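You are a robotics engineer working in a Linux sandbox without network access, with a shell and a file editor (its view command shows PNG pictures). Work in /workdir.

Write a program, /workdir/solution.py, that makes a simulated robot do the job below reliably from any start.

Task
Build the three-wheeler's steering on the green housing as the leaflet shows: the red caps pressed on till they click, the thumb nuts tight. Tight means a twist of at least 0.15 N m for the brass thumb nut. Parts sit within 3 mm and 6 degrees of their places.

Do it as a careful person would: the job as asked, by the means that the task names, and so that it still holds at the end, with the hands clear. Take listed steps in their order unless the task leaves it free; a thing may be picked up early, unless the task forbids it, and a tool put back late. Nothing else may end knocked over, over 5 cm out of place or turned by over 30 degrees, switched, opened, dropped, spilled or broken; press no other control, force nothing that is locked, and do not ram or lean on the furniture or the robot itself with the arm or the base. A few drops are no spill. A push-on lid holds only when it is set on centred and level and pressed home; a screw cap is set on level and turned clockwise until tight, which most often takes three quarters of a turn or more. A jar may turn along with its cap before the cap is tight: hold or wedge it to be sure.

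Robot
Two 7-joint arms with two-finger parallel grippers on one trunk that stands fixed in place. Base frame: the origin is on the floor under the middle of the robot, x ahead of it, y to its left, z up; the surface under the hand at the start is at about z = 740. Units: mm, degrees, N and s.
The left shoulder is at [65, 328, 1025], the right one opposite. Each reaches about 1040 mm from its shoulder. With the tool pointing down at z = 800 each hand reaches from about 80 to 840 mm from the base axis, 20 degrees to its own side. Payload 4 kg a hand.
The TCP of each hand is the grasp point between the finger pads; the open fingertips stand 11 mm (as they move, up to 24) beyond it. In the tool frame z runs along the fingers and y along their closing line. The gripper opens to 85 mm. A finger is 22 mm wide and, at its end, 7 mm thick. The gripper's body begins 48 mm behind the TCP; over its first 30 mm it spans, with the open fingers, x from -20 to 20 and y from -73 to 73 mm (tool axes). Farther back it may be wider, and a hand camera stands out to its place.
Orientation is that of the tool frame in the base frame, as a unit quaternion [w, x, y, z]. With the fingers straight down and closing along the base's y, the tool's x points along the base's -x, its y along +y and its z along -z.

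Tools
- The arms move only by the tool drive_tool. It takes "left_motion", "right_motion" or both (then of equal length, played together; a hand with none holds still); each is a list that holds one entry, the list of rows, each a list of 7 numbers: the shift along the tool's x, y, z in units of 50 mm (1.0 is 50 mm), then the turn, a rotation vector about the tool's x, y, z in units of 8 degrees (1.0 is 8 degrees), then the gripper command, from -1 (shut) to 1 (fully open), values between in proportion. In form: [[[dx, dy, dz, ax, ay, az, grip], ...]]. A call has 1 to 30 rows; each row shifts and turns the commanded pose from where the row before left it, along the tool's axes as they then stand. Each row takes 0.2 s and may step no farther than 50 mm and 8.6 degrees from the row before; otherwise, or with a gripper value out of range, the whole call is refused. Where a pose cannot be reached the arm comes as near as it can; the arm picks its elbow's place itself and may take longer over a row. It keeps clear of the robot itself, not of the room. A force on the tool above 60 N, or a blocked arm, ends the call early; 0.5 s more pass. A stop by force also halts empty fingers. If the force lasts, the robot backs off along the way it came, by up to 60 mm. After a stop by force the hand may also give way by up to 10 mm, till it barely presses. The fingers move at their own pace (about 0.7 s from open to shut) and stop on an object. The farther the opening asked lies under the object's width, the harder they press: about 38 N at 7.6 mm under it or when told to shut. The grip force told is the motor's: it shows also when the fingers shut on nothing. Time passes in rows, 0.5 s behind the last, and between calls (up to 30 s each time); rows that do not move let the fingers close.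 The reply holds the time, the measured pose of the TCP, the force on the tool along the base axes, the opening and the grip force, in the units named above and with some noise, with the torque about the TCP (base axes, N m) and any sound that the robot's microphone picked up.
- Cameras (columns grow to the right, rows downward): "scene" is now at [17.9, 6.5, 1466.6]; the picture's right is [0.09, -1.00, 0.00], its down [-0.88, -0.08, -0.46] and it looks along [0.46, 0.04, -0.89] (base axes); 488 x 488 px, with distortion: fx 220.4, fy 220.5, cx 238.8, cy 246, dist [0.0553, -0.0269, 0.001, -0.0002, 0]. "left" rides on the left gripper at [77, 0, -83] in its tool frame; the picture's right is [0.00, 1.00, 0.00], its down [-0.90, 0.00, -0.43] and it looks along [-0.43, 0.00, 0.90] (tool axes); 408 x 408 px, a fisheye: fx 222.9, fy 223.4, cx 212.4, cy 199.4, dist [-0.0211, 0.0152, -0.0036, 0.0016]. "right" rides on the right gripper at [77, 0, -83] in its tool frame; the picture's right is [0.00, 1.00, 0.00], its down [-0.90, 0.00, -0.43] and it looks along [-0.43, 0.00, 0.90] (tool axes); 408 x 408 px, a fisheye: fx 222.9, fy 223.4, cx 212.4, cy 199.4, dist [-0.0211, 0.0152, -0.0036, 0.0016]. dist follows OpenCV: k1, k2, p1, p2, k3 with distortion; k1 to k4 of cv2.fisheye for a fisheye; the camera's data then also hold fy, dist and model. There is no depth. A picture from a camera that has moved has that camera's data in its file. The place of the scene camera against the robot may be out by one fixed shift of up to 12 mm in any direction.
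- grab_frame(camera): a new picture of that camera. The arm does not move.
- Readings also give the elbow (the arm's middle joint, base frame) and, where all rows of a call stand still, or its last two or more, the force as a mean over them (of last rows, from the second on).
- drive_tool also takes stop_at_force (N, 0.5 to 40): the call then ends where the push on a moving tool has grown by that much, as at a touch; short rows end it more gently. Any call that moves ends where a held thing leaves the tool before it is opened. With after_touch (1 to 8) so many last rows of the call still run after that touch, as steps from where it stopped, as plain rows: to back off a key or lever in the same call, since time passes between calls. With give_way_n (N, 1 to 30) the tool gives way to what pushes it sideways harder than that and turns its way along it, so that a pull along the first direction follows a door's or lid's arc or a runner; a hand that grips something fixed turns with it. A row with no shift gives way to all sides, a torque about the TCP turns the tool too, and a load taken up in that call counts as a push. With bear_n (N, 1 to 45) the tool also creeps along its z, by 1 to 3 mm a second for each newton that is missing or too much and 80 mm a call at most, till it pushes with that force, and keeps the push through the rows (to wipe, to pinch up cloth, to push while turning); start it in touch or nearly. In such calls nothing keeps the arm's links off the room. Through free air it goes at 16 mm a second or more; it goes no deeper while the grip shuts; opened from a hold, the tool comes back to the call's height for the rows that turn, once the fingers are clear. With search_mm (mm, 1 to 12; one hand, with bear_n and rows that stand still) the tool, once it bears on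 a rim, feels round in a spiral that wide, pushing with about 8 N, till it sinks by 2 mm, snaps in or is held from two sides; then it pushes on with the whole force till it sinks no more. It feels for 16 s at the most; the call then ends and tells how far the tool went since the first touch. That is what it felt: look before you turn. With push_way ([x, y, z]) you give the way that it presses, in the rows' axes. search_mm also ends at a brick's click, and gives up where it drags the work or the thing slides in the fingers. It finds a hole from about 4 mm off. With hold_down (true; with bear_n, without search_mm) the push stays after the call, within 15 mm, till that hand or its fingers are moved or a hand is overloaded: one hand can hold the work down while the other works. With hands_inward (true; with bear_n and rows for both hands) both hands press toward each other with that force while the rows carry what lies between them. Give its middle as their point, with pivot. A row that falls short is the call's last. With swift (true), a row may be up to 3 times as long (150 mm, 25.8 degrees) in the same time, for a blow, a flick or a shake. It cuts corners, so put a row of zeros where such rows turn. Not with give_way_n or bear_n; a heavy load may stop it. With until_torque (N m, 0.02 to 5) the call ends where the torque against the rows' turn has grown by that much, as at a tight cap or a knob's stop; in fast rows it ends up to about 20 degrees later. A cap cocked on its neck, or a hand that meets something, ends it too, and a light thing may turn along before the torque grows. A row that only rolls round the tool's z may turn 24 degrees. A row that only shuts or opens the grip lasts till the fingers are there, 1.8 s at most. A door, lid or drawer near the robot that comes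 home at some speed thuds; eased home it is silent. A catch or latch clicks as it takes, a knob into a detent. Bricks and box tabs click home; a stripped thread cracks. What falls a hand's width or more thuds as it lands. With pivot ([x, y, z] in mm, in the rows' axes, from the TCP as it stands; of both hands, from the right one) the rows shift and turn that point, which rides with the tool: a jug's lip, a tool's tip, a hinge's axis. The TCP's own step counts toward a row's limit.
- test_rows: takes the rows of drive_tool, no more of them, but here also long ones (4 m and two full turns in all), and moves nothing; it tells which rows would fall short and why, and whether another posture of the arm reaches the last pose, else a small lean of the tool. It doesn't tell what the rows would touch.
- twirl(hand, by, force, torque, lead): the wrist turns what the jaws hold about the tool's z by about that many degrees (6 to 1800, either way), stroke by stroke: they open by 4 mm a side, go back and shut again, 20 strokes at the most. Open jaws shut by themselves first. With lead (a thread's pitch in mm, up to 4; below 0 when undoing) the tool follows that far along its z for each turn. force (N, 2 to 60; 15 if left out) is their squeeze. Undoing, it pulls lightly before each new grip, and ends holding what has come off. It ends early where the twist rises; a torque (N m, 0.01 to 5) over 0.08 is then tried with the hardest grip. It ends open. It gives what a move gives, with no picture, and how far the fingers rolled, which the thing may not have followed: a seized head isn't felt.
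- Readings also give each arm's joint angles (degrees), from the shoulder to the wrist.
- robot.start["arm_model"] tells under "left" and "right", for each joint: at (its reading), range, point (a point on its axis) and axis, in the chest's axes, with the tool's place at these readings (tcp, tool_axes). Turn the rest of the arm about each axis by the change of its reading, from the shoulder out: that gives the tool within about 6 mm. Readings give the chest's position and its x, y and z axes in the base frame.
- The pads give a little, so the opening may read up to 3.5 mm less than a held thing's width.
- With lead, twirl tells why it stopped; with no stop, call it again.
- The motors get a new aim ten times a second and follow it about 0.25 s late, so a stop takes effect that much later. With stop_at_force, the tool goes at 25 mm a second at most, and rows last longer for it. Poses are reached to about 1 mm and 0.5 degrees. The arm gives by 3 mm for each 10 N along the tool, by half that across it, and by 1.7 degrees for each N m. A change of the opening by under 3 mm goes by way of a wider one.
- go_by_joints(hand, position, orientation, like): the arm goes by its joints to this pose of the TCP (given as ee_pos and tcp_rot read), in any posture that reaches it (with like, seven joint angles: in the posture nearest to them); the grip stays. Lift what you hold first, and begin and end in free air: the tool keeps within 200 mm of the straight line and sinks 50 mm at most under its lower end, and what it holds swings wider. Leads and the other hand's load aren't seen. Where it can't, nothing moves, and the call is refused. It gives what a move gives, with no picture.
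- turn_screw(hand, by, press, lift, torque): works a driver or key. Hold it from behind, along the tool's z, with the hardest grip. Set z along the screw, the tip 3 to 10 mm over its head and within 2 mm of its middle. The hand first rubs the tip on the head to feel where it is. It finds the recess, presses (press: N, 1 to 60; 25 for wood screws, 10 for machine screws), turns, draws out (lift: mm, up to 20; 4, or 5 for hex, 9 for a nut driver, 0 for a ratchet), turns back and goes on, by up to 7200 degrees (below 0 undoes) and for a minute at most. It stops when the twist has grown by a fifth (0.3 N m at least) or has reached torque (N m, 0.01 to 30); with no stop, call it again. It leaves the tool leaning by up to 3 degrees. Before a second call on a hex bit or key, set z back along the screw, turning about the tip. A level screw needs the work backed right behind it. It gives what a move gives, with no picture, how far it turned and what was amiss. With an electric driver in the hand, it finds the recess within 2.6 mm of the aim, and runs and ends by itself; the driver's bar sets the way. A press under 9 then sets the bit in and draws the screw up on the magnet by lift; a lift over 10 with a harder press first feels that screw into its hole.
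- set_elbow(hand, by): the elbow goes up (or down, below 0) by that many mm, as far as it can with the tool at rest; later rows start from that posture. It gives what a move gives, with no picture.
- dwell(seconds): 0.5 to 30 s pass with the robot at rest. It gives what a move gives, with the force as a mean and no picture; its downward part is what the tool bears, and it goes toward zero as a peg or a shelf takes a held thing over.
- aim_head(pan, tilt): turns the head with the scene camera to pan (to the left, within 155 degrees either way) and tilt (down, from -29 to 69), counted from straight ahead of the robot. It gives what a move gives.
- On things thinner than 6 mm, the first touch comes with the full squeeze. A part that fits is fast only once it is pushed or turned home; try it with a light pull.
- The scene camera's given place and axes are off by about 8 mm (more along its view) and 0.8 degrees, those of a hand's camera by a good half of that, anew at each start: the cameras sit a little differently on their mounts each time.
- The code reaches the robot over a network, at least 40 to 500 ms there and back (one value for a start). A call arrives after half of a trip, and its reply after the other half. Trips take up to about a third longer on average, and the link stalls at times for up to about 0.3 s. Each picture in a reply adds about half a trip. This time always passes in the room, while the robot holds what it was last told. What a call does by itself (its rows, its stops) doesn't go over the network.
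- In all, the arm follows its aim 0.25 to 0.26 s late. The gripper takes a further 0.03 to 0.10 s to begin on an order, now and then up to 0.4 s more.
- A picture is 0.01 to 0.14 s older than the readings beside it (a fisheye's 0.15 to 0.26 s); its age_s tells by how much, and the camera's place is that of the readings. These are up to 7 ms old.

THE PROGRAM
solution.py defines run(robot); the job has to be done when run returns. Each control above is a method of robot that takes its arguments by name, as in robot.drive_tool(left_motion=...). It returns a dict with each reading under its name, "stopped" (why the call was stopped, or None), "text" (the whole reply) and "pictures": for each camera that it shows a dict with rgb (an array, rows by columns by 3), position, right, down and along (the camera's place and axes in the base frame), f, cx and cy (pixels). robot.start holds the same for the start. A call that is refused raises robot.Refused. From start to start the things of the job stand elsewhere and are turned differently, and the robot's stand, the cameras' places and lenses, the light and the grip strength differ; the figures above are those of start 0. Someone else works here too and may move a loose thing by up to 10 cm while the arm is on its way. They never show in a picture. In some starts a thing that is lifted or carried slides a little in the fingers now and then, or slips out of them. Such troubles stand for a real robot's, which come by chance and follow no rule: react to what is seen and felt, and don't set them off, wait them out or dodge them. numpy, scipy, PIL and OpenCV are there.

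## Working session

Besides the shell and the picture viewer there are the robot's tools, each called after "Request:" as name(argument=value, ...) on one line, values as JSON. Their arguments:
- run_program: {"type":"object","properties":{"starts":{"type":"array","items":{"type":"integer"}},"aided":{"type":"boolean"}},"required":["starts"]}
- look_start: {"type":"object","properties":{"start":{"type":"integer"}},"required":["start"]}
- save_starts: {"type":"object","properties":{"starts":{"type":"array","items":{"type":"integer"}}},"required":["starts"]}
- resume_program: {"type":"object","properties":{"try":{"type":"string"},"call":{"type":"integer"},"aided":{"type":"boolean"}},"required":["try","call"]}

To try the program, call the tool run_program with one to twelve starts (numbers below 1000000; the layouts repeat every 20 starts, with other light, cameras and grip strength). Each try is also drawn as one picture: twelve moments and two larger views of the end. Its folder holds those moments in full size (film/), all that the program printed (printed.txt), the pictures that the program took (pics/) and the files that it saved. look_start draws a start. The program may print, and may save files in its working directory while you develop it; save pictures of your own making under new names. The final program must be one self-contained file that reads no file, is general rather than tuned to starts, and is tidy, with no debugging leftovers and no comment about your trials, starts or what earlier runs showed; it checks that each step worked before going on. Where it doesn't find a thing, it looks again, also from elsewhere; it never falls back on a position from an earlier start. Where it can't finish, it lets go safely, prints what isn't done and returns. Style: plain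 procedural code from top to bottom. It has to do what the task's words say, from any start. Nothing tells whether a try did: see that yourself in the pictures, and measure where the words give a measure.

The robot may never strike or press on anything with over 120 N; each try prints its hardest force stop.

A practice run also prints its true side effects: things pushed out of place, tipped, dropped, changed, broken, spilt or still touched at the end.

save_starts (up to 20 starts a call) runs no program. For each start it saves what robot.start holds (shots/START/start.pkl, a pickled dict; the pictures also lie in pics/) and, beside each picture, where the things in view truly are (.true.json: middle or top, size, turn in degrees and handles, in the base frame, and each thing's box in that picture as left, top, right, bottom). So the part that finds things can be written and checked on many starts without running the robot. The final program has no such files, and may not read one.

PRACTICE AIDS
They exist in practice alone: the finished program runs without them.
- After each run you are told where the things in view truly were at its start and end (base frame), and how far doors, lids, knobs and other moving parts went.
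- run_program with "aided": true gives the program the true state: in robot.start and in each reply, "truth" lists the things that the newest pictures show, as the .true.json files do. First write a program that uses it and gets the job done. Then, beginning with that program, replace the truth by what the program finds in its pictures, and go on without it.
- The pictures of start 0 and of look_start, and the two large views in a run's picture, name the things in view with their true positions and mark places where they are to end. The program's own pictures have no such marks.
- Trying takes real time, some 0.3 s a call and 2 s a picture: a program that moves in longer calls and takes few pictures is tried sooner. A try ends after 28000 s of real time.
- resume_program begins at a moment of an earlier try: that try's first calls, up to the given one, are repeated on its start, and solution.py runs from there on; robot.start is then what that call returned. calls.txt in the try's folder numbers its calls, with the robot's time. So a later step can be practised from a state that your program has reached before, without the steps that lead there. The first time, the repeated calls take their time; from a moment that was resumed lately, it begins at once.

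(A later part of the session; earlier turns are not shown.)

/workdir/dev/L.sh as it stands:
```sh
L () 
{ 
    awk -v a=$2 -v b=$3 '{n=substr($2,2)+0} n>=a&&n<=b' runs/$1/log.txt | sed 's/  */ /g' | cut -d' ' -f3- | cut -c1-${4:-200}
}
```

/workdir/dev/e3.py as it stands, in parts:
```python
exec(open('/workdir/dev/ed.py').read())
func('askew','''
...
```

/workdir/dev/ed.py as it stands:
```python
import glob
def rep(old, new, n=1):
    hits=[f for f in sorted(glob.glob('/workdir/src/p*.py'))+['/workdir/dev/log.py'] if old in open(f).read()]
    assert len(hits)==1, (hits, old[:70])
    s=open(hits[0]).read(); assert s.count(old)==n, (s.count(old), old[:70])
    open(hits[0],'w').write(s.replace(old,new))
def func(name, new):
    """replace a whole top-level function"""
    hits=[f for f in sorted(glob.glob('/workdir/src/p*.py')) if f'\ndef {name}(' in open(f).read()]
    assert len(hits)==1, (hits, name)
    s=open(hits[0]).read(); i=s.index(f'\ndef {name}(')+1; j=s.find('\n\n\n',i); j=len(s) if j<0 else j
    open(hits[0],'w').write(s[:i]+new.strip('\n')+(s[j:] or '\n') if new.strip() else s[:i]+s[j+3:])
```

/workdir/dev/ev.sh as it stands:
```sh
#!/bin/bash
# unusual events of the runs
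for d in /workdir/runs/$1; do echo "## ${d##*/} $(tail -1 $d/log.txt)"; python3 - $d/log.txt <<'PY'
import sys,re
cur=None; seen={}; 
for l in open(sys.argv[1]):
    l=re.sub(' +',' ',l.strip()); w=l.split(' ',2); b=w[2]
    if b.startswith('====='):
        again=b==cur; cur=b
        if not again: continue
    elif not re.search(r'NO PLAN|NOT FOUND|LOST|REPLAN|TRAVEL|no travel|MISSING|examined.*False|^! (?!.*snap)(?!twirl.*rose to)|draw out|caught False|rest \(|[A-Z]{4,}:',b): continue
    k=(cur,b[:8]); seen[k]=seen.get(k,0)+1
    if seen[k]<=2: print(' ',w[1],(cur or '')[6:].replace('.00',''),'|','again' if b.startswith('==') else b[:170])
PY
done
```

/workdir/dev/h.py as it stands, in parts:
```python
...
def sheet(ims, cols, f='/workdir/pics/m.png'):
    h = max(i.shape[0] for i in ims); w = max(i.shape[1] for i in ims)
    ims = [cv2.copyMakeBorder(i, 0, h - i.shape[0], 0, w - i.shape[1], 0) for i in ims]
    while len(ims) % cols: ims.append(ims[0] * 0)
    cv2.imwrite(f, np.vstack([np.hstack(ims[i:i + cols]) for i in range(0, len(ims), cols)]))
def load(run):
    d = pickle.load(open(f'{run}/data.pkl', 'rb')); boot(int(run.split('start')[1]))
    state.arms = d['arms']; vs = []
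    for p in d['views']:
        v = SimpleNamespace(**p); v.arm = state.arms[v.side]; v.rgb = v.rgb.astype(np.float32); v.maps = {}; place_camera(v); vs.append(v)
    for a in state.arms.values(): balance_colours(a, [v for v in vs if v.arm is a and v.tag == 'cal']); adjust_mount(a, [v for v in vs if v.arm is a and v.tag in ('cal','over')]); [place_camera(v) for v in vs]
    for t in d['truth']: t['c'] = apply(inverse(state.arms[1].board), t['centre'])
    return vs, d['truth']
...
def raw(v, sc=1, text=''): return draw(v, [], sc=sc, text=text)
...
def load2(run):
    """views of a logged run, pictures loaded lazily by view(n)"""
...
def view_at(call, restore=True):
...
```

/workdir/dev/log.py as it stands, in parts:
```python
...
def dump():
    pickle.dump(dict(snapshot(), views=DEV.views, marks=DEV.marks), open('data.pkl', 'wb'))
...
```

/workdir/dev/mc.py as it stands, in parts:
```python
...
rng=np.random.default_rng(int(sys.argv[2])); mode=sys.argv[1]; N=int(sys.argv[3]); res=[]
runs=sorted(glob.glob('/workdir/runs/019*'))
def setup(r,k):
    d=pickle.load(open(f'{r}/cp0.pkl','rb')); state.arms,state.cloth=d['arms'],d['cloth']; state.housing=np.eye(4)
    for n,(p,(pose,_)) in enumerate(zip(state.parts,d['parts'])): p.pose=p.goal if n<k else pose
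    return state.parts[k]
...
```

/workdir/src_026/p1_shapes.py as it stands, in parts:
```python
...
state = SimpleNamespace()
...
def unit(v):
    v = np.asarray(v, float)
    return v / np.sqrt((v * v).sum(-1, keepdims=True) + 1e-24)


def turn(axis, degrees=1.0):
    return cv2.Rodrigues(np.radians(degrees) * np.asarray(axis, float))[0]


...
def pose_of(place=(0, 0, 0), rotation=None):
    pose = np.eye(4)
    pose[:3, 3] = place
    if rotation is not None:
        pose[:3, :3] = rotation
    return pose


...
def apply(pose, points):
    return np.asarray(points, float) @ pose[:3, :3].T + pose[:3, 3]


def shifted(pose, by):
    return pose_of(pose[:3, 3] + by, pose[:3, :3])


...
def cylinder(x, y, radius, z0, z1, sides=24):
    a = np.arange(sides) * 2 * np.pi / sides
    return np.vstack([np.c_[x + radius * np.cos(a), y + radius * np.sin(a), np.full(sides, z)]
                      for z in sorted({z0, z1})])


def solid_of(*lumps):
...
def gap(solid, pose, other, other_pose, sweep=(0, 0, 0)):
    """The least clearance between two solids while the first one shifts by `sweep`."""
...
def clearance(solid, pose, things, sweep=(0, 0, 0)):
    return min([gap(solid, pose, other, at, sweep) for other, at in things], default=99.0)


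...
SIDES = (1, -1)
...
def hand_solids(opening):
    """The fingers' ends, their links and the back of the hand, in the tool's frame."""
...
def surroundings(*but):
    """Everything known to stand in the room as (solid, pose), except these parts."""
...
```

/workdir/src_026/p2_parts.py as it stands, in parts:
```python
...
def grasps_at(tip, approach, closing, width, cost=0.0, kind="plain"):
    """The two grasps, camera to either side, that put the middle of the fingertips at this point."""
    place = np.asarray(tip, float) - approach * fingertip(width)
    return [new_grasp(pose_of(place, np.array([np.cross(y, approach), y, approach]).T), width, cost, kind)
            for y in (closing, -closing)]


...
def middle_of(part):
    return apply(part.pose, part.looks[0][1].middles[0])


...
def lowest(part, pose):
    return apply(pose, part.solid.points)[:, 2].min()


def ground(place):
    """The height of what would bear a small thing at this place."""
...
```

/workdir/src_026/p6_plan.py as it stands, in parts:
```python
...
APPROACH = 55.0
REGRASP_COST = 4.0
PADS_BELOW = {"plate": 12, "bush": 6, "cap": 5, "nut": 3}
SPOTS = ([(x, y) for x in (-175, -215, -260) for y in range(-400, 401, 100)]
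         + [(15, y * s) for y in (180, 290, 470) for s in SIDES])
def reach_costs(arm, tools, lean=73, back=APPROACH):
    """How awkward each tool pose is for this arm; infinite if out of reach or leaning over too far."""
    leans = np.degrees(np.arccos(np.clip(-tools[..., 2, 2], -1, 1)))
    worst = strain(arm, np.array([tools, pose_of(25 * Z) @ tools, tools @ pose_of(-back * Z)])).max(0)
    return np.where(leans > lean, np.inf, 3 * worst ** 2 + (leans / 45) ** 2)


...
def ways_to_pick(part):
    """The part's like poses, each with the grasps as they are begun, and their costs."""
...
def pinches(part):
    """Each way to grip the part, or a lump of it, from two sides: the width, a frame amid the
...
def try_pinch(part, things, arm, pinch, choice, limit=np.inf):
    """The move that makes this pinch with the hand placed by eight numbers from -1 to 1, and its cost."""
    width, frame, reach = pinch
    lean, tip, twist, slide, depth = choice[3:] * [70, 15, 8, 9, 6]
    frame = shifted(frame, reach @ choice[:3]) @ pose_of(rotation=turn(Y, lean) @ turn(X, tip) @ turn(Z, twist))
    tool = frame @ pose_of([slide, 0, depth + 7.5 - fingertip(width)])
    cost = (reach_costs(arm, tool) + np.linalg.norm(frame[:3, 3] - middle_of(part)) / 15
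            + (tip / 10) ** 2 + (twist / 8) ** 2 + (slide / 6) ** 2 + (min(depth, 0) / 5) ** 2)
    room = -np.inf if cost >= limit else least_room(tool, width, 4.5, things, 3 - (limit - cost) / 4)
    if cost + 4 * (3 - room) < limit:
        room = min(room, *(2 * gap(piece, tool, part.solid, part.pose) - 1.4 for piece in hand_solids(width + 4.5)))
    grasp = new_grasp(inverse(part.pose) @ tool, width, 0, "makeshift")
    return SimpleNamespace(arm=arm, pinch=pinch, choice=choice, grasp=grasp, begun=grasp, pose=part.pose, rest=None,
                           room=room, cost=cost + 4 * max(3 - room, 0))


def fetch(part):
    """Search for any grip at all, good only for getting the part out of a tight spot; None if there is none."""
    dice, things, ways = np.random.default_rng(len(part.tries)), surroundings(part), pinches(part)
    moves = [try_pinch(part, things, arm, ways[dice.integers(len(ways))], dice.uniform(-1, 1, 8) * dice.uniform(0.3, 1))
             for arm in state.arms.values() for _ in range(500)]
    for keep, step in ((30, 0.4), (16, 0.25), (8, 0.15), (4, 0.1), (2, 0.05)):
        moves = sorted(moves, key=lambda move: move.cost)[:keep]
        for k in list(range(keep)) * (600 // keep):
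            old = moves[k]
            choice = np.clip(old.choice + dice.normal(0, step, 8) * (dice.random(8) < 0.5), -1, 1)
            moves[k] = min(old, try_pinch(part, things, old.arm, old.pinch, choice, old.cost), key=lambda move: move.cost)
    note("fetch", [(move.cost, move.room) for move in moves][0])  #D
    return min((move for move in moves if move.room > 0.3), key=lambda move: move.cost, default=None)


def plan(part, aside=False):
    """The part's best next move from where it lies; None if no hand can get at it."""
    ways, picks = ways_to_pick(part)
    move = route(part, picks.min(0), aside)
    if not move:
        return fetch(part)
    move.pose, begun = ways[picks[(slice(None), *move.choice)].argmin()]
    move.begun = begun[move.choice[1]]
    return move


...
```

```bash
cd /workdir; dev/ev.sh '027*' | cut -c1-170 | head -90; source dev/L.sh; L 027_start132 120 240 170
```

```text
## 027_start121  1599.5 #652 END cpu 57.31
  #299 knuckle -68 | REPLAN False (0.00 True)
  #465 plate 0 | REPLAN True (4.29 False)
  #488 plate 0 | again
## 027_start122  1718.1 #676 END cpu 56.23
  #244 knuckle 68 | MOVE left 24 deep cost 14.10 stand 36 tool [-0.4 0.7 -0.5] rest ([-225. 282.4 -40.7] [-0.8 0.6 0. ])
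  #260 knuckle 68 | REPLAN True (11.10 False)
  #264 knuckle 68 | again
  #336 knuckle -68 | REPLAN False (0.00 True)
  #366 rod 0 | MOVE left 28 plain cost 16.61 stand 0 tool [-0. -0. -1.] rest ([-216.2 -2.1 -41.9] [ 1. 0. -0.3])
  #384 rod 0 | again
  #414 rod 0 | TRAVEL FAILED [-71.3 0.1 73.6] [ 0.7 -0. -0.7] 0.91 0.35 [-77.8 45.8 47.6 115.5 -23.5 -4.1 154.1] [-46. 37.8 -0. 114. 102.5 31.6 40. ]
## 027_start123  1586.7 #624 END cpu 54.76
  #70 reflector 0 | REPLAN True (3.40 False)
  #92 reflector 0 | again
## 027_start126  1429.4 #599 END cpu 46.04
  #392 cap 68 | ASTRAY: [ 1.5 0.9 -9. 0.2 0.4 0. ] 22 [-29.4 33.4 17.3 93.4 -15.8 51.9 -52.3] time: 734.4
  #392 cap 68 | TRAVEL FAILED [-55.5 74. 103.6] [ 0.1 -0.1 -1. ] 10.66 83.39 [-29.4 33.4 17.3 93.4 -15.8 51.9 -52.3] [ -17.4 30.3 -0. 96.1 -5.5 47.4 -144. ]
## 027_start127  1576.8 #620 END cpu 40.13
  #455 plate 0 | ASTRAY: [ 2.2 -0.7 -9.8 -0.2 -0.2 -0.1] 21 [18.4 67.3 -9.4 28. 16. 83.9 98.3] time: 937.6
  #455 plate 0 | TRAVEL FAILED [ 141.6 -126.6 68.8] [-0. 0.1 -1. ] 10.03 0.27 [18.4 67.3 -9.4 28. 16. 83.9 98.3] [ 16.5 66.7 0. 27.5 7.4 84.3 100.9]
## 027_start132   472.1 #231 END cpu 50.94
  #136 block -18 | examined block [ 91.7 -79.9 -31.8] False
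  #146 block -18 | SEARCH: right overview [(np.float64(0.16), array([ 88.3, 9.1, -33.1]))]
  #159 block -18 | SEARCH: left overview [(np.float64(0.53), array([ 89.2, 13.7, -31. ]))]
  #170 block -18 | NO PLAN
  #178 block -18 | MOVE right 32 plain cost 3.40 stand 0 tool [-0. -0. -1.] rest ([-215. 0. -36.] [0. 0. 1.])
  #194 block -18 | again
  #201 block -18 | NO PLAN
  #201 block -18 | again
## 027_start133  1475.3 #609 END cpu 47.63
  #234 knuckle 68 | CLEAR: rod
  #243 knuckle 68 | MOVE left 28 plain cost 3.52 stand 0 tool [-0. 0. -1.] rest ([-215.4 -99.8 -37. ] [0. 0.2 1. ])
  #302 knuckle -68 | MOVE right 24 deep cost 8.51 stand 0 tool [-0.1 -0.6 -0.8] rest ([-225. -382.4 -40.7] [-0.8 -0.6 0. ])
  #322 knuckle -68 | again
## 027_start134  1561.5 #593 END cpu 41.54
## 027_start135  1702.8 #634 END cpu 42.18
## 027_start136  1867.3 #837 END cpu 71.40
  #66 reflector 0 | REPLAN True (16.32 False)
  #83 reflector 0 | again
  #89 reflector 0 | MOVE right 40 plain cost 12.50 stand 0 tool [-0.6 0.4 -0.7] rest ([-175. 0. -38.] [0. 0. 1.])
  #109 reflector 0 | ! drive_tool ['heard: thud'] stopped in row 17 (right hand): the held thing left the tool; the commanded pose is now th [-0.2, -1.4, 0.1] [0.2, -0.8,
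  #109 reflector 0 | TRAVEL FAILED [-174.4 -23.6 2.5] [ 0. 0.7 -0.7] 86.38 163.49 [ 22.4 49.7 4.9 97.3 50.6 61.6 -96. ] [ 18.7 46.3 0. 121.4 96.6 43.5 17.2]
  #109 reflector 0 | LOST
  #111 reflector 0 | again
  #133 reflector 0 | MOVE left 40 plain cost 20.89 stand 0 tool [-0. 0. -1.] rest ([-175. 0. -48.5] [1. 0. 0.])
  #160 reflector 0 | MOVE right 40 plain cost 13.58 stand 0 tool [-0. 0.7 -0.7] rest ([-260. 0. -38.] [0. 0. 1.])
  #298 block -18 | again
  #333 block -18 | again
  #503 knuckle 68 | HOUSING: 0.75 0.75 [-0.2 0.9 0. 0. 0. 0. ]
  #503 knuckle 68 | HOUSING: 0.75 0.76 [-0.1 0.8 -0.3 0. -0.1 0.1]
## 027_start138  1685.7 #626 END cpu 48.10
  #240 knuckle 68 | MOVE left 24 deep cost 7.29 stand 36 tool [ 0.2 -0.7 -0.7] rest ([-182.4 -0. -46.1] [0. 0.6 0.8])
  #250 knuckle 68 | REPLAN False (4.91 False)
  #259 knuckle 68 | again
## 027_start139  1635.8 #672 END cpu 48.80
  #248 knuckle 68 | MOVE left 24 deep cost 14.33 stand 24 tool [-0.4 0.4 -0.8] rest ([-174.2 180.9 -29.5] [-0.6 0.6 -0.6])
  #266 knuckle 68 | again
  #272 knuckle 68 | MOVE left 24 plain cost 7.93 stand 0 tool [-0.6 -0.6 -0.6] rest ([-183.7 283. -43.4] [-0.6 0.6 0.6])
  #287 knuckle 68 | again
  #336 knuckle -68 | MOVE right 24 deep cost 6.63 stand 24 tool [ 0.1 0.7 -0.7] rest ([-186.8 -416.3 -46.1] [ 0. -0.6 0.8])
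  #357 knuckle -68 | again
#120 elbow 17.30 432.22
#125 housing 0.89 461.82 [ 0. 0.4 0. 0. 0. -0. ]
#125 sits 0.92 54.85 [ 0.6 -0.4 0.5 -0.6 0.2 0.4]
#125 ? block [-49.4 18. 8.5] tilt 1 [-0. -0. 1.]
#125 checkpoint 2
#125 ===== block -18.00
#136 examined block [ 91.7 -79.9 -31.8] False
#146 SEARCH: right overview [(np.float64(0.16), array([ 88.3, 9.1, -33.1]))]
#154 elbow -4.10 217.11
#159 SEARCH: left overview [(np.float64(0.53), array([ 89.2, 13.7, -31. ]))]
#170 examined block [ 89.2 13.7 -31. ] True
#170 ? block [ 87.5 9.5 -32. ] tilt 0 [-0. 0. 1.]
#170 fetch (23.89 -1.38)
#170 NO PLAN
#177 elbow 24.70 832.51
#178 examined plate [ 140. -105.2 -27.2] True
#178 MOVE right 32 plain cost 3.40 stand 0 tool [-0. -0. -1.] rest ([-215. 0. -36.] [0. 0. 1.])
#181 elbow 17.70 829.91
#182 recheck 0.97 139.00 [ 0.3 -0.1 0. ]
#187 gripped 32.10 32 [0.4 1.6 0.9]
#189 hold 0.96 177.50 [ 0.2 0.5 0.2 0.1 0. -0.1] slid 0.95 176.99 [ 0.2 0.5 0.2 0.1 0. -0.1]
#192 set down [-213.9 0.5 -44.1] 3.60
#194 ===== block -18.00
#201 examined block [ 87.5 9.5 -32. ] True
#201 ? block [ 87.7 9.6 -32. ] tilt 0 [ 0. -0. 1.]
#201 fetch (21.92 -0.77)
#201 NO PLAN
#201 ===== block -18.00
#221 examined block [ 87.6 9.5 -31.2] True
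#221 examined block [ 87.7 9.6 -32. ] True
#221 ? block [ 87.5 9.6 -32. ] tilt 0 [ 0. -0. 1.]
#221 fetch (22.17 -0.77)
#221 NO PLAN
#221 ===== block -18.00
#229 examined block [ 87.5 9.6 -32. ] True
#229 ? block [ 87.5 9.5 -32. ] tilt 0 [ 0. -0. 1.]
#229 fetch (22.32 -0.88)
#229 NO PLAN
#231 END cpu 50.94
```

View /workdir/runs/027_start132/film.png

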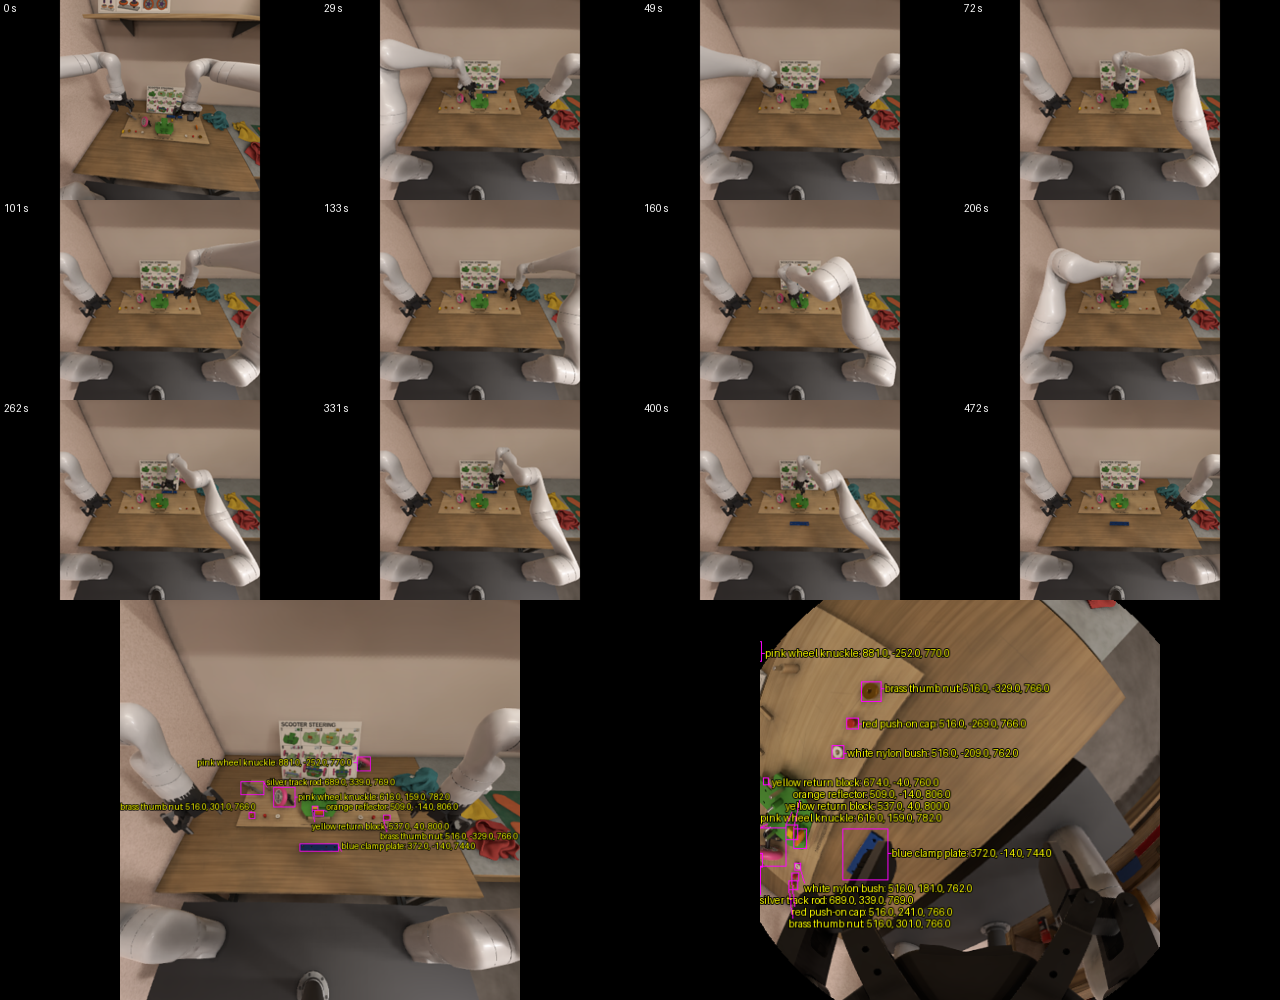

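```bash
cd /workdir && export OMP_NUM_THREADS=1 OPENBLAS_NUM_THREADS=1 && cat > /tmp/a.py <<'E'
exec(open('/workdir/dev/h.py').read())
load2('027_start132')
calls=[v['call'] for v in D['views'] if 160<=v['call']<=229]; print(calls)
ims=[]
for c in calls:
    if 171<=c<=194: continue
    v=view_at(c); ims.append(raw(v,1,str(c)))
sheet(ims[:9],3)
E
python3 /tmp/a.py; sed -n '/^def solid_of/,$p' src/p1_shapes.py
```

```text
[162, 164, 166, 168, 170, 172, 174, 178, 182, 189, 197, 199, 201, 203, 205, 207, 209, 211, 213, 215, 217, 219, 221, 223, 225, 227, 229]
def solid_of(*lumps):
    points = np.vstack(lumps)
    starts = np.cumsum([0] + [len(lump) for lump in lumps[:-1]])
    middles = np.array([(lump.min(0) + lump.max(0)) / 2 for lump in lumps])
    radii = np.array([np.linalg.norm(lump - m, axis=1).max() for lump, m in zip(lumps, middles)])
    return SimpleNamespace(lumps=lumps, points=points, starts=starts, middles=middles, radii=radii,
                           bounds=np.maximum.reduceat(points @ BEARINGS.T, starts))


def gap(solid, pose, other, other_pose, sweep=(0, 0, 0)):
    """The least clearance between two solids while the first one shifts by `sweep`."""
    relative = inverse(other_pose) @ pose
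    sweep = np.asarray(sweep, float) @ other_pose[:3, :3]
    middles = apply(relative, solid.middles) @ BEARINGS.T + np.minimum(BEARINGS @ sweep, 0)
    rough = (middles[:, None] - other.bounds).max(2) - solid.radii[:, None]
    if rough.min() > 15:
        return rough.min()
    axes = relative[:3, :3].T
    across = unit(np.cross(axes[:, None], np.eye(3)).reshape(9, 3) + 1e-9)
    ways = np.vstack([BEARINGS, BEARINGS @ axes, across, -across])
    low = np.minimum.reduceat(ways @ apply(relative, solid.points).T, solid.starts, axis=1)
    high = np.maximum.reduceat(ways @ other.points.T, other.starts, axis=1)
    low += np.minimum(ways @ sweep, 0)[:, None]
    return (low[:, :, None] - high[:, None]).max(0).min()


def clearance(solid, pose, things, sweep=(0, 0, 0)):
    return min([gap(solid, pose, other, at, sweep) for other, at in things], default=99.0)


def inside(point, things, margin=0.0):
    return any((BEARINGS @ apply(inverse(pose), point) < solid.bounds + margin).all(1).any() for solid, pose in things)


def hidden(eye, points, things, margin=1.0):
    """Which points have one of the things between them and the eye."""
    result = np.zeros(len(points), bool)
    for solid, pose in things if len(points) else []:
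        ways = pose[:3, :3] @ BEARINGS.T
        start, run = (eye - pose[:3, 3]) @ ways, (points - eye) @ ways + 1e-9
        for bounds in solid.bounds[(start + np.minimum(run.min(0), 0) < solid.bounds + margin).all(1)]:
            share = (bounds + margin - start) / run
            result |= np.where(run < 0, share, 0).max(1) < np.where(run > 0, share, 0.975).min(1)
    return result


def in_the_way(things, eyes, place, radius):
    """The things' lumps that may hide a ball of this radius from one of the eyes."""
    line = np.vstack([np.linspace(eye, place, 30) for eye in eyes])
    kept = []
    for solid, pose in things:
        beyond = (apply(inverse(pose), line) @ BEARINGS.T)[:, None] - solid.bounds
        near = (beyond.max(2) < np.tile(np.linspace(8, radius + 8, 30), len(eyes))[:, None]).any(0)
        if near.any():
            kept.append((SimpleNamespace(bounds=solid.bounds[near]), pose))
    return kept


def housing_deck():
    corners = [(20.1, 70.1), (-40.9, 70.1), (-73.2, 50.8)]
    rim = np.vstack([cylinder(x, s * y, 14.5, 0, 0) for x, y in corners for s in (1, -1)])
    rim = cv2.convexHull(rim[:, :2].astype(np.float32))[:, 0]
    return np.array([[x, y, z] for x, y in rim for z in (-7.3, -0.3)], float)


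def tyre(y, z):
    rings = [cylinder(0, 0, 37.3 + 12.65 * np.cos(a), 12 * np.sin(a), 12 * np.sin(a), 40)
             for a in np.radians(np.arange(-90, 91, 18))]
    return np.vstack(rings)[:, [0, 2, 1]] + [0, y, z]


TABLE_Z, BOARD_Z, WALL_Y = -52.0, -40.0, 600.0
SIDES = (1, -1)
DECK = solid_of(housing_deck(), box(20, 89.5, -31.9, 31.9, -7.3, -0.3))
FITTINGS = solid_of(
    box(-61.3, -58.7, -34.3, 34.3, 0, 7), box(-41.3, -38.7, -34.3, 34.3, 0, 7),
    *[lump for s in SIDES for lump in (
        cylinder(0, 68 * s, 4, 0, 42, 8), cylinder(0, 32 * s, 8, 0, 28.5, 8),
        cylinder(0, 32 * s, 3, 28.5, 47, 8), box(-61, -39, 31.7 * s, 34.3 * s, 0, 7),
        box(-84.5, -70.8, 14 * s, 23.3 * s, 0, 12))])
BOARD = solid_of(
    box(-120, 180, -380, 380, TABLE_Z, BOARD_Z), box(-101, 48, -55, 55, BOARD_Z, -3.5),
    *[lump for s in SIDES for lump in (
        cylinder(105, 265 * s, 9, BOARD_Z, 0, 8), cylinder(105, 265 * s, 4, 0, 20, 8),
        box(124, 156, 101 + 45 * s, 109 + 45 * s, BOARD_Z, -23),
        box(118, 162, -109 + 45 * s, -101 + 45 * s, BOARD_Z, -30),
        *[cylinder(-70, y * s, 7, BOARD_Z, -32, 8) for y in (195, 255, 315)])])
TABLE = solid_of(box(-400, 400, -900, WALL_Y, -100, TABLE_Z))
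LEAFLET = solid_of(np.array([[x, y, z] for x, z in ((195, TABLE_Z), (318, 215), (390, 215), (390, TABLE_Z))
                             for y in (-211, 211)], float))
WALLS = solid_of(box(-900, 500, WALL_Y, 900, -100, 900), box(400, 700, -900, 900, -100, 900))


def fingertip(opening):
    """How far the fingertips stand beyond the TCP at this opening."""
    return np.sqrt(57.15 ** 2 - (opening / 2 - 6) ** 2) - 32.85


def hand_solids(opening):
    """The fingers' ends, their links and the back of the hand, in the tool's frame."""
    key = round(opening)
    if key not in state.hand_solids:
        y, tip = key / 2, fingertip(key)
        fingers = []
        links = [np.vstack([box(-15, 15, -18, 18, -50, -48), box(-20, 20, -42, 42, -100, -80)])]
        for s in SIDES:
            fingers += [box(-11, 11, s * y, s * (y + 7), tip - 38, tip),
                        box(-7.5, 7.5, s * (y + 6), s * (y + 13), tip - 38, tip - 7.5),
                        box(-14, 14, s * (y + 1), s * (y + 14), tip - 52, tip - 37)]
            links.append(np.vstack([box(-19.5, 19.5, s * (y + 6), s * (y + 14), tip - 52, tip - 40),
                                    box(-8, 8, s * (y + 14), s * (y + 31), tip - 56, tip - 43),
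                                    box(-8, 8, s * 40, s * (65 + y / 5), -80, -62),
                                    box(-19.5, 19.5, s * 8, s * 20, -85, -75)]))
        back = [cylinder(0, 0, 42, -350, -97, 12), box(-57, -28, -20, 20, -120, -78),
                box(64, 101, -17, 17, -118, -80), box(30, 82, -46, 46, -165, -140)]
        state.hand_solids[key] = solid_of(*fingers), solid_of(*links), solid_of(*back)
    return state.hand_solids[key]


def surroundings(*but):
    """Everything known to stand in the room as (solid, pose), except these parts."""
    things = [(solid, np.eye(4)) for solid in (TABLE, BOARD, LEAFLET, WALLS, *state.cloth)]
    things += [(DECK, state.housing), (FITTINGS, state.housing)]
    return things + [(part.solid, part.pose) for part in state.parts
                     if part.pose is not None and not any(part is other for other in but)]
```

View /workdir/pics/m.png

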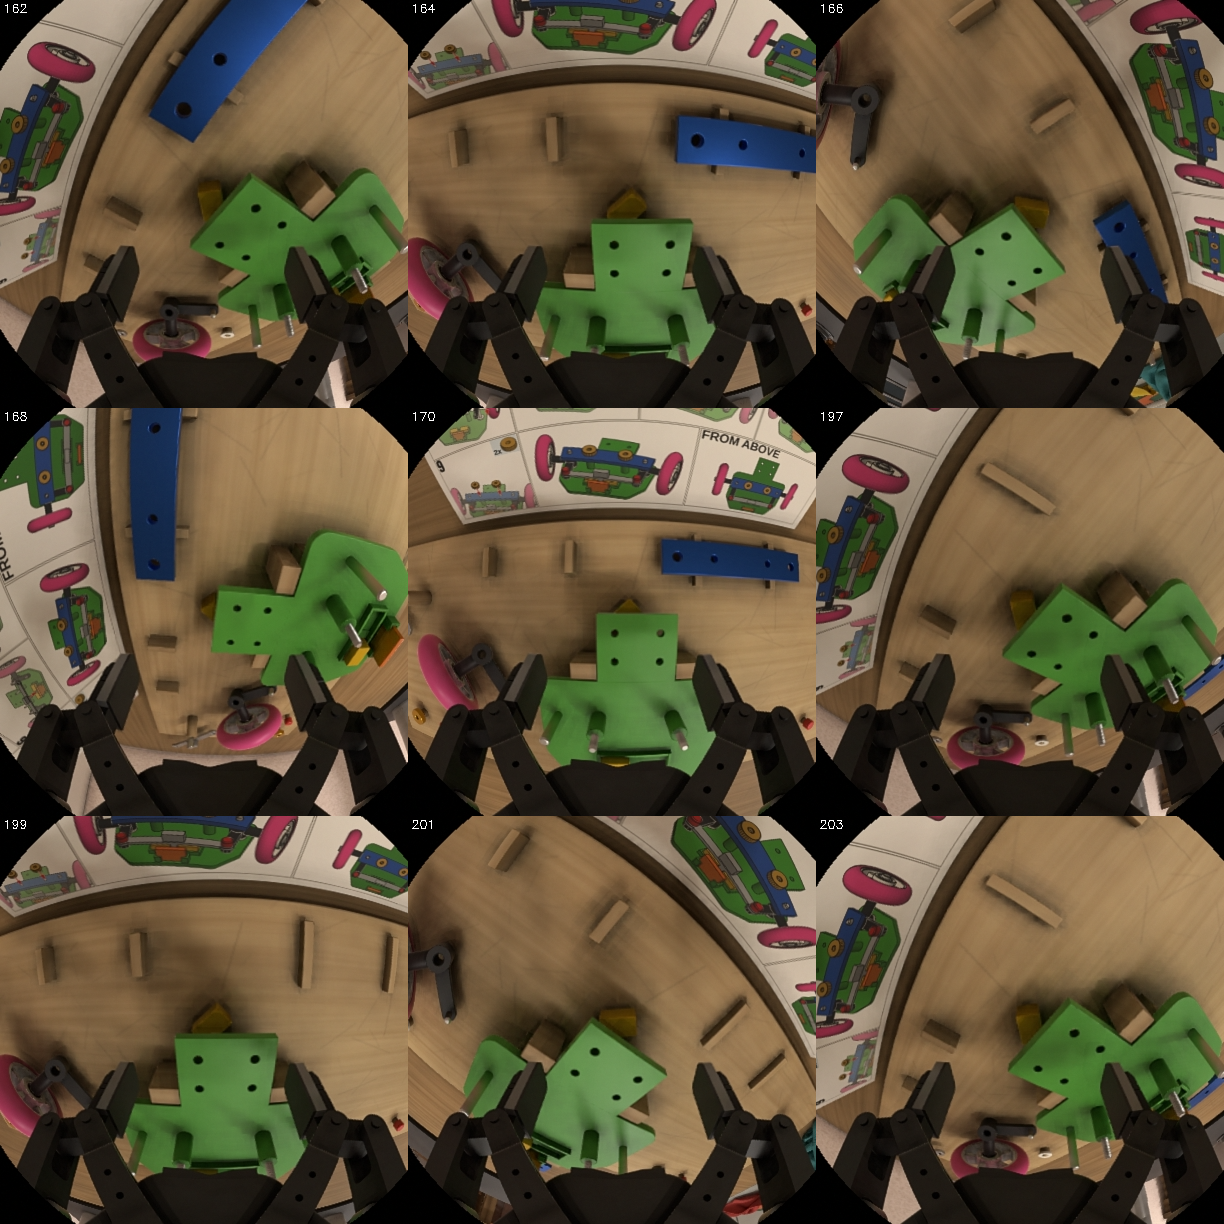

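```bash
cd /workdir && cat dev/mc.py; grep -h "examined.*False" runs/02[1-7]*/log.txt | wc -l; for r in runs/01[4-9]* runs/02[0-7]*; do awk -v r=$r '/=====/{first=(p!=$4 $5); p=$4 $5; n=0} /examined/{n++; if(first&&n==1&&/False/){print r, $0; want=1}} /\? /{if(want){print "      ->",$0; want=0}}' $r/log.txt; done | sed 's/  */ /g' | cut -c1-130 | head -60
```

```text
exec(open('/workdir/dev/h.py').read())
rng=np.random.default_rng(int(sys.argv[2])); mode=sys.argv[1]; N=int(sys.argv[3]); res=[]
runs=sorted(glob.glob('/workdir/runs/019*'))
def setup(r,k):
    d=pickle.load(open(f'{r}/cp0.pkl','rb')); state.arms,state.cloth=d['arms'],d['cloth']; state.housing=np.eye(4)
    for n,(p,(pose,_)) in enumerate(zip(state.parts,d['parts'])): p.pose=p.goal if n<k else pose
    return state.parts[k]
boot(0)
if N:
  for it in range(N):
    r=runs[rng.integers(len(runs))]; k=rng.integers(13) if mode=='drop' else rng.choice([0,1,2,5,6,5,6,7]); p=setup(r,k)
    if p.pose is None: continue
    a=middle_of(p)[:2]
    for _ in range(50):
        if mode=='drop': xy=a+(p.goal[:2,3]-a)*min(1,rng.uniform(0,1.3))+rng.normal(0,30,2)
        elif mode=='moved': xy=a+(turn(Z,rng.uniform(0,360))@X)[:2]*rng.uniform(30,100)
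        else: xy=np.array([rng.uniform(-220,260),rng.uniform(-470,500)])
        up=p.rests[rng.integers(len(p.rests))] if p.name not in('bush','plate') and (mode=='drop' or rng.random()<.4) else p.rests[0]
        if p.name=='rod' and up[2]==1: up=unit([0,.195,1])
        if p.name=='rod' and up[2]==-1: up=unit([0,.23,-1])
        q=centred(p,turn(Z,rng.uniform(0,360))@up_turn(up),np.array([*xy,0])); q=shifted(q,(ground([*xy,0 if rng.random()<.8 else -35])-lowest(p,q))*Z)
        if clearance(p.solid,shifted(q,.3*Z),surroundings(p))>0: break
    else: continue
    p.pose=q; t=time.time(); m=plan(p)
    res.append((r,k,q,m and (m.cost,m.grasp.kind,m.rest is None),time.time()-t))
    pickle.dump(res,open(f'/workdir/dev/mc_{mode}.pkl','wb'))
54
runs/014_start8 695.1 #316 examined rod [200.3 49. -33.6] False
 -> 737.0 #338 ? rod [137.5 118.3 -20.2] tilt 166 [ 0.1 0.2 -1. ] truth [140.8 124.7 -21.8] err [-3.3 -6.4 1.7] tilt 11 yaw 66.00
runs/017_start20 1111.6 #486 examined rod [ 44.3 187.7 -33.2] False
 -> 1197.6 #522 ? rod [ 45.5 195.6 -31.8] tilt 92 [ 1. -0. -0.] truth [ 45.9 196.8 -29.8] err [-0.3 -1.1 -2. ] tilt 106 yaw -9.00
runs/022_start48 636.1 #326 examined rod [197.3 71.7 -40.6] False
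 -> 761.6 #388 ? rod [140.6 123.9 -22.4] tilt 13 [ 0.1 -0.2 1. ] truth [141.2 124.2 -22.1] err [-0.6 -0.4 -0.3] tilt 11 yaw 66.00
runs/022_start57 694.0 #330 examined rod [-244.4 604.2 -47.3] False
 -> 897.2 #413 ? rod [149.7 81.9 -19.6] tilt 0 [-0. 0. 1.] truth [150. 81.5 -20. ] err [-0.3 0.4 0.4] tilt 0 yaw -76.00
runs/024_start68 329.6 #182 examined block [ 65.9 -113.6 -31.3] False
runs/024_start74 1281.3 #686 examined reflector [-78. 1.1 14.1] False
 -> 1834.7 #1002 ? reflector [ 0.8 19.1 31.2] tilt 18 [-0.3 -0. 0.9] truth [ 0.5 18.7 31.3] err [ 0.2 0.4 -0.1] tilt 17 yaw 4.00
runs/024_start75 1037.3 #517 examined block [-50.8 17.5 8.7] False
runs/027_start132 261.8 #136 examined block [ 91.7 -79.9 -31.8] False
 -> 318.8 #170 ? block [ 87.5 9.5 -32. ] tilt 0 [-0. 0. 1.]
```

```bash
cd /workdir && cat > dev/moved.py <<'E'
import re,glob,sys,numpy as np
names='reflector block block bush bush knuckle knuckle rod cap cap plate nut nut'.split()
tot=0
for r in sorted(glob.glob('runs/'+sys.argv[1])):
    try: L=open(r+'/log.txt').read().splitlines()
    except: continue
    if not any('checkpoint' in l for l in L): continue
    tot+=1
    vec=lambda l: np.array(re.search(r'\[([^\]]*)\]',l).group(1).split(),float)
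    sv={}; cur=None; k=-1; first=False; last=None; mv=False
    for l in L:
        w=l.split()
        if len(w)<3: continue
        if w[2]=='checkpoint': k=int(w[3]); first=True; mv=False
        if w[2]=='?' and k<0 and '[' in l: sv.setdefault(w[3],[]).append(vec(l))
        if w[2]=='gripped': mv=True
        if w[2]=='?' and k>=0 and w[3]==names[k] and not mv and '[' in l:
            p=vec(l)
            ref=min(sv.get(w[3],[p]),key=lambda q:np.linalg.norm(q-p)) if first else last
            if np.linalg.norm(p-ref)>(12 if k not in(5,6,7) else 25): print(r[5:],w[1],w[3],'first' if first else 'later',ref,p,round(np.linalg.norm(p-ref)))
            first=False; last=p
print(tot)
E
python3 dev/moved.py '0[12]*'
```

```text
014_start8 #338 rod first [200.3  49.  -43.4] [137.5 118.3 -20.2] 96
015_start11 #122 block first [ 75.  271.9 -32.9] [ 66.2 329.5 -32. ] 58
015_start2 #142 block first [  -8.4 -316.9  -32.2] [  53.6 -267.4  -32. ] 79
015_start7 #136 block first [  50.4 -173.1  -33.2] [   3.5 -220.6  -32. ] 67
015_start9 #466 plate first [ 140.  -105.2  -27.1] [ 128.4 -104.9  -37. ] 15
015_start9 #472 plate later [ 128.4 -104.9  -37. ] [ 139.7 -105.2  -25.9] 16
017_start20 #522 rod first [ 46.7 140.4 -23.1] [ 45.5 195.6 -31.8] 56
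017_start25 #461 rod later [ 70.3 217.6 -22.8] [-16.3 179.  -22.6] 95
019_start40 #114 block later [210.9 237.8 -44. ] [231.3 235.6 -44. ] 21
019_start42 #131 block first [  -8.6 -316.8  -32.1] [  68.5 -256.2  -32. ] 98
019_start44 #400 rod first [ -8.9 178.2 -22.8] [-2.151e+02  1.000e-01 -3.430e+01] 273
019_start45 #136 block first [ 77.6 110.4 -32.1] [  6.8 163.9 -32. ] 89
019_start45 #302 knuckle first [114.1 466.6 -23.3] [ 295.5 -234.6  -15. ] 724
019_start49 #98 block first [-137.6  259.4  -44.9] [-222.   289.2  -44. ] 90
019_start53 #355 rod first [-31.9 185.6 -22.1] [-211.9 -101.9  -34.7] 339
022_start48 #388 rod first [197.4  71.7 -40.6] [140.6 123.9 -22.4] 79
023_start104 #405 rod first [ -9.4 178.1 -23.2] [-216.8   -1.6  -33.9] 275
023_start105 #365 knuckle first [114.4 465.9 -23.3] [ 295.3 -234.7  -14.8] 724
023_start116 #210 block first [-144.5  148.6  -44.5] [-171.3  221.5  -44. ] 78
024_start73 #465 rod first [-32.1 185.3 -21.9] [-213.4 -101.5  -34.3] 340
027_start132 #170 block first [ 91.7 -79.9 -31.8] [ 87.5   9.5 -32. ] 89
027_start133 #366 rod first [-32.4 185.5 -23.1] [-214.7 -100.7  -34.1] 340
93
```

```bash
cd /workdir && export OMP_NUM_THREADS=1 OPENBLAS_NUM_THREADS=1 && cat > dev/mcb.py <<'E'
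import sys; sys.argv=['x','moved',sys.argv[1],'0']+sys.argv[2:]
exec(open('/workdir/dev/mc.py').read())
out=[];tot=0
for it in range(int(sys.argv[4])):
    r=runs[rng.integers(len(runs))]; k=rng.choice([1,2]); p=setup(r,k)
    if p.pose is None: continue
    a=middle_of(p)[:2]
    for _ in range(50):
        xy=a+(turn(Z,rng.uniform(0,360))@X)[:2]*rng.uniform(50,100)
        q=pose_of([*xy,0],turn(Z,rng.uniform(0,360))); q=shifted(q,(ground([*xy,-35])-lowest(p,q))*Z)
        if clearance(p.solid,shifted(q,.3*Z),surroundings(p))>0: break
    else: continue
    p.pose=q; tot+=1
    if clearance(solid_of(cylinder(0,0,30,5,100,12)),q,surroundings(p))>0: continue
    if not np.isfinite(ways_to_pick(p)[1].min()): out.append((r,k,q))
print(tot,len(out)); pickle.dump(out,open(f'/workdir/dev/mcb{sys.argv[2]}.pkl','wb'))
E
ls -d runs/019* | wc -l; ls runs/02[37]*/cp0.pkl | wc -l; sed -i "s#runs=sorted(glob.glob('/workdir/runs/019\*'))#runs=list({int(r.split('start')[1])%20:r for r in sorted(glob.glob('/workdir/runs/02[37]*'))}.values())#" dev/mc.py; (time python3 dev/mcb.py 1 600) 2>&1 | head -3 & python3 dev/mcb.py 2 600; wait
```

```text
12
24
600 47
600 54

real	0m58.917s
```

```bash
cd /workdir && export OMP_NUM_THREADS=1 OPENBLAS_NUM_THREADS=1 && cat > /tmp/e.py <<'E'
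exec(open('dev/ed.py').read())
func('pinches','''def pinches(part, lines):
    """Each way to grip the part, or a lump of it, along one of these lines through its box: the width, a frame
    amid the touching faces with its y along the closing line and its z downmost, and how far the faces reach."""
    ways = []
    for lump, line in [*product(part.solid.lumps, lines), (part.solid.points, Z)]:
        line = unit(line * np.ptp(lump, axis=0))
        width, face = np.ptp(lump @ line), lump[lump @ line < min(lump @ line) + 0.1]
        middle = (face.min(0) + face.max(0) + width * line) / 2
        for pose, side in product(part.pose @ part.turns, SIDES):
            closing = side * pose[:3, :3] @ line
            if width < 45 and abs(closing[2]) < 0.85:
                level = unit(np.cross(Z, closing))
                frame = pose_of(apply(pose, middle), np.array([level, closing, np.cross(level, closing)]).T)
                ways.append((width, frame, pose[:3, :3] * 0.35 * np.ptp(face, axis=0)))
    return ways
''')
rep('def fetch(part):','def fetch(part, lines):')
rep('surroundings(part), pinches(part)','surroundings(part), pinches(part, lines)')
rep('return fetch(part)','return fetch(part, FACE_TO_FACE) or fetch(part, EDGE_TO_EDGE)')
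rep('[70, 15, 8, 9, 6]','[70, 15, 14, 9, 6]')
rep('REGRASP_COST = 4.0\n','REGRASP_COST = 4.0\nFACE_TO_FACE, EDGE_TO_EDGE = (X, Y, Z), (X + Y, X - Y, X + Z, X - Z, Y + Z, Y - Z)\n')
E
python3 /tmp/e.py; cat > dev/mcb2.py <<'E'
import sys; sys.argv=['x','moved',sys.argv[1],'0']
exec(open('/workdir/dev/mc.py').read())
def note(*a):
    global LAST; LAST=a[1]
out=[]
for r,k,q in pickle.load(open(f'/workdir/dev/mcb{sys.argv[2]}.pkl','rb')):
    p=setup(r,k); p.pose=q
    m=fetch(p,FACE_TO_FACE); a=LAST; m2=None
    if not m:
        m2=fetch(p,EDGE_TO_EDGE)
        near=min((gap(o.solid,o.pose,p.solid,q),o.name) for o in state.parts[k+1:] if o.pose is not None)
        print(r[-3:],q[:3,3].round(),round(np.degrees(np.arctan2(q[1,0],q[0,0]))),np.round(a,1),np.round(LAST,1),'OK' if m2 else 'no',round(near[0]),near[1],flush=True)
    out.append((r,k,q,bool(m),bool(m2)))
pickle.dump(out,open(f'/workdir/dev/mcb{sys.argv[2]}r.pkl','wb'))
E
python3 dev/mcb2.py 1 > /tmp/o1 & python3 dev/mcb2.py 2 > /tmp/o2; wait; cat /tmp/o1 /tmp/o2
```

```text
132 [ 72.   5. -32.] 159 [19.2 -0.7] [19.2 -0.7] no 30 plate
126 [ 78.  -0. -32.] -27 [29.4 -2.8] [35.3 -4.4] no 23 plate
108 [ 65. -36. -32.] -83 [35.6 -4.4] [31.1 -3.6] no 45 plate
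126 [ 75.  -6. -32.] -117 [37.7 -5.1] [38.8 -4.5] no 18 plate
123 [ 81.   7. -32.] -122 [22.9 -1.5] [29.4 -2.3] no 27 plate
136 [ 75.  11. -32.] 125 [23.8 -1.2] [23.3 -1.2] no 40 plate
127 [149. 127. -32.] 26 [35.  -4.7] [15.9  1.2] OK 1 rod
126 [ 70. -28. -32.] 168 [25.1 -2.5] [25.6 -2.5] no 44 plate
126 [ 79.  10. -32.] 46 [20.3 -0.4] [26.4 -2.3] no 30 plate
122 [  67. -353.  -32.] 158 [21.5 -0.4] [25.9 -0.7] no 2 knuckle
132 [ 64. -35. -32.] -78 [34.1 -4.1] [31.4 -3.7] no 45 plate
126 [ 68.  10. -32.] -14 [17.8 -0.5] [18.  -0.5] no 37 plate
123 [ 78.   2. -32.] -47 [37.8 -4.8] [38.3 -5.3] no 28 plate
126 [ 65. -14. -32.] -110 [45.  -6.3] [51.4 -7.6] no 17 plate
123 [110. -18. -32.] 33 [15.1 -0.5] [0.2 3. ] OK 0 plate
123 [ 78. -10. -32.] -179 [17.5 -0.2] [19.2 -0.7] no 38 plate
123 [ 86.   7. -32.] 151 [21.3 -1.2] [20.1 -0.9] no 25 plate
123 [ 78.   4. -32.] -144 [36.5 -4.9] [31.4 -3.1] no 28 plate
122 [  84. -289.  -32.] 177 [27.2 -2.7] [23.8 -2.3] no 2 knuckle
123 [ 73.  24. -32.] -86 [24.2 -1.7] [9.  2.2] OK 29 rod
111 [128. 297. -32.] 105 [20.6 -0.7] [11.4  1.9] OK 4 knuckle
132 [ 67.  11. -32.] 13 [37.9 -4.3] [33.3 -3.4] no 38 plate
123 [ 70. -25. -32.] -102 [36.9 -4.7] [31.3 -3.4] no 15 block
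```

```bash
cd /workdir && export OMP_NUM_THREADS=1 OPENBLAS_NUM_THREADS=1 && cat > /tmp/a.py <<'E'
exec(open('/workdir/dev/h.py').read())
load2('027_start132'); p=state.parts[2]; things=surroundings(p)
names=['TABLE','BOARD','LEAF','WALL']+['cloth']*len(state.cloth)+['DECK','FIT']+[q.name for q in state.parts if q is not p and q.pose is not None]
print(p.pose)
def note(*a): print(a)
m=fetch(p,EDGE_TO_EDGE); print(m and m.choice)
for head in (-135,-90,-45,0,45,90,135):
  for lean in (10,20,30,45,60):
    out=[]
    for s in SIDES:
        c=s*turn(Z,head)@Y; ap=turn(Z,head)@turn(Y,lean)@-Z
        tip=np.array([87.5,9.5,-39+11*np.sin(np.radians(lean))])
        tool=grasps_at(tip,ap,c,26)[0].pose
        rc=[round(float(reach_costs(a,tool)),1) for a in state.arms.values()]
        w=min((round(float(gap(so,tool,*t,-55*ap))),n,k) for k,so in enumerate(hand_solids(31)) for n,t in zip(names,things))
        out.append((rc,w))
    print(head,lean,*out)
E
python3 /tmp/a.py
```

```text
[[  0.73  -0.69  -0.    87.53]
 [  0.69   0.73  -0.     9.51]
 [  0.    -0.     1.   -32.  ]
 [  0.     0.     0.     1.  ]]
('fetch', (np.float64(20.015393700415416), np.float64(-1.314757007901843)))
None
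-135 10 ([0.0, 0.0], (-24, 'DECK', 0)) ([0.0, inf], (-24, 'DECK', 0))
-135 20 ([0.2, 0.2], (-28, 'DECK', 0)) ([0.2, 2.2], (-28, 'DECK', 0))
-135 30 ([0.6, 2.6], (-32, 'DECK', 0)) ([0.6, 2.6], (-32, 'DECK', 0))
-135 45 ([inf, inf], (-37, 'DECK', 0)) ([inf, inf], (-37, 'DECK', 0))
-135 60 ([inf, inf], (-28, 'DECK', 0)) ([inf, inf], (-28, 'DECK', 0))
-90 10 ([inf, 0.0], (-30, 'DECK', 0)) ([inf, 0.0], (-30, 'DECK', 0))
-90 20 ([inf, 0.2], (-30, 'DECK', 0)) ([inf, 0.2], (-30, 'DECK', 0))
-90 30 ([inf, 0.4], (-30, 'DECK', 0)) ([inf, 0.4], (-30, 'DECK', 0))
-90 45 ([inf, 1.0], (-23, 'DECK', 0)) ([inf, 1.0], (-23, 'DECK', 0))
-90 60 ([inf, 2.0], (-13, 'BOARD', 1)) ([inf, 1.8], (-25, 'BOARD', 2))
-45 10 ([inf, 1.5], (-24, 'DECK', 0)) ([inf, 1.5], (-24, 'DECK', 0))
-45 20 ([inf, inf], (-20, 'DECK', 0)) ([inf, inf], (-20, 'DECK', 0))
-45 30 ([inf, inf], (-16, 'DECK', 0)) ([inf, inf], (-16, 'DECK', 0))
-45 45 ([inf, inf], (-10, 'DECK', 0)) ([inf, inf], (-30, 'LEAF', 2))
-45 60 ([inf, inf], (-64, 'LEAF', 2)) ([inf, inf], (-67, 'LEAF', 2))
0 10 ([inf, inf], (-8, 'DECK', 0)) ([inf, inf], (-8, 'DECK', 0))
0 20 ([inf, inf], (-3, 'DECK', 0)) ([inf, inf], (-3, 'DECK', 0))
0 30 ([inf, inf], (0, 'DECK', 0)) ([inf, inf], (-19, 'LEAF', 2))
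0 45 ([inf, inf], (-53, 'LEAF', 2)) ([inf, inf], (-62, 'LEAF', 2))
0 60 ([inf, inf], (-138, 'LEAF', 2)) ([inf, inf], (-138, 'LEAF', 2))
45 10 ([2.6, inf], (-16, 'DECK', 0)) ([2.6, inf], (-16, 'DECK', 0))
45 20 ([inf, inf], (-13, 'DECK', 0)) ([inf, inf], (-13, 'DECK', 0))
45 30 ([inf, inf], (-9, 'DECK', 0)) ([inf, inf], (-9, 'DECK', 0))
45 45 ([inf, inf], (-5, 'DECK', 0)) ([inf, inf], (-30, 'LEAF', 2))
45 60 ([inf, inf], (-54, 'LEAF', 2)) ([inf, inf], (-67, 'LEAF', 2))
90 10 ([0.0, inf], (-25, 'DECK', 0)) ([0.0, inf], (-25, 'DECK', 0))
90 20 ([0.2, inf], (-23, 'DECK', 0)) ([0.2, inf], (-23, 'DECK', 0))
90 30 ([0.4, inf], (-18, 'DECK', 0)) ([0.4, inf], (-18, 'DECK', 0))
90 45 ([1.0, inf], (-10, 'DECK', 0)) ([1.0, inf], (-15, 'knuckle', 2))
90 60 ([2.0, inf], (-11, 'BOARD', 1)) ([1.8, inf], (-27, 'knuckle', 2))
135 10 ([0.0, 0.0], (-30, 'DECK', 0)) ([inf, 0.0], (-30, 'DECK', 0))
135 20 ([0.2, 0.2], (-34, 'DECK', 0)) ([2.4, 0.2], (-34, 'DECK', 0))
135 30 ([2.6, 0.5], (-34, 'DECK', 0)) ([2.6, 0.5], (-34, 'DECK', 0))
135 45 ([inf, inf], (-27, 'DECK', 0)) ([inf, inf], (-27, 'DECK', 0))
135 60 ([inf, inf], (-30, 'FIT', 1)) ([inf, inf], (-30, 'FIT', 1))
```

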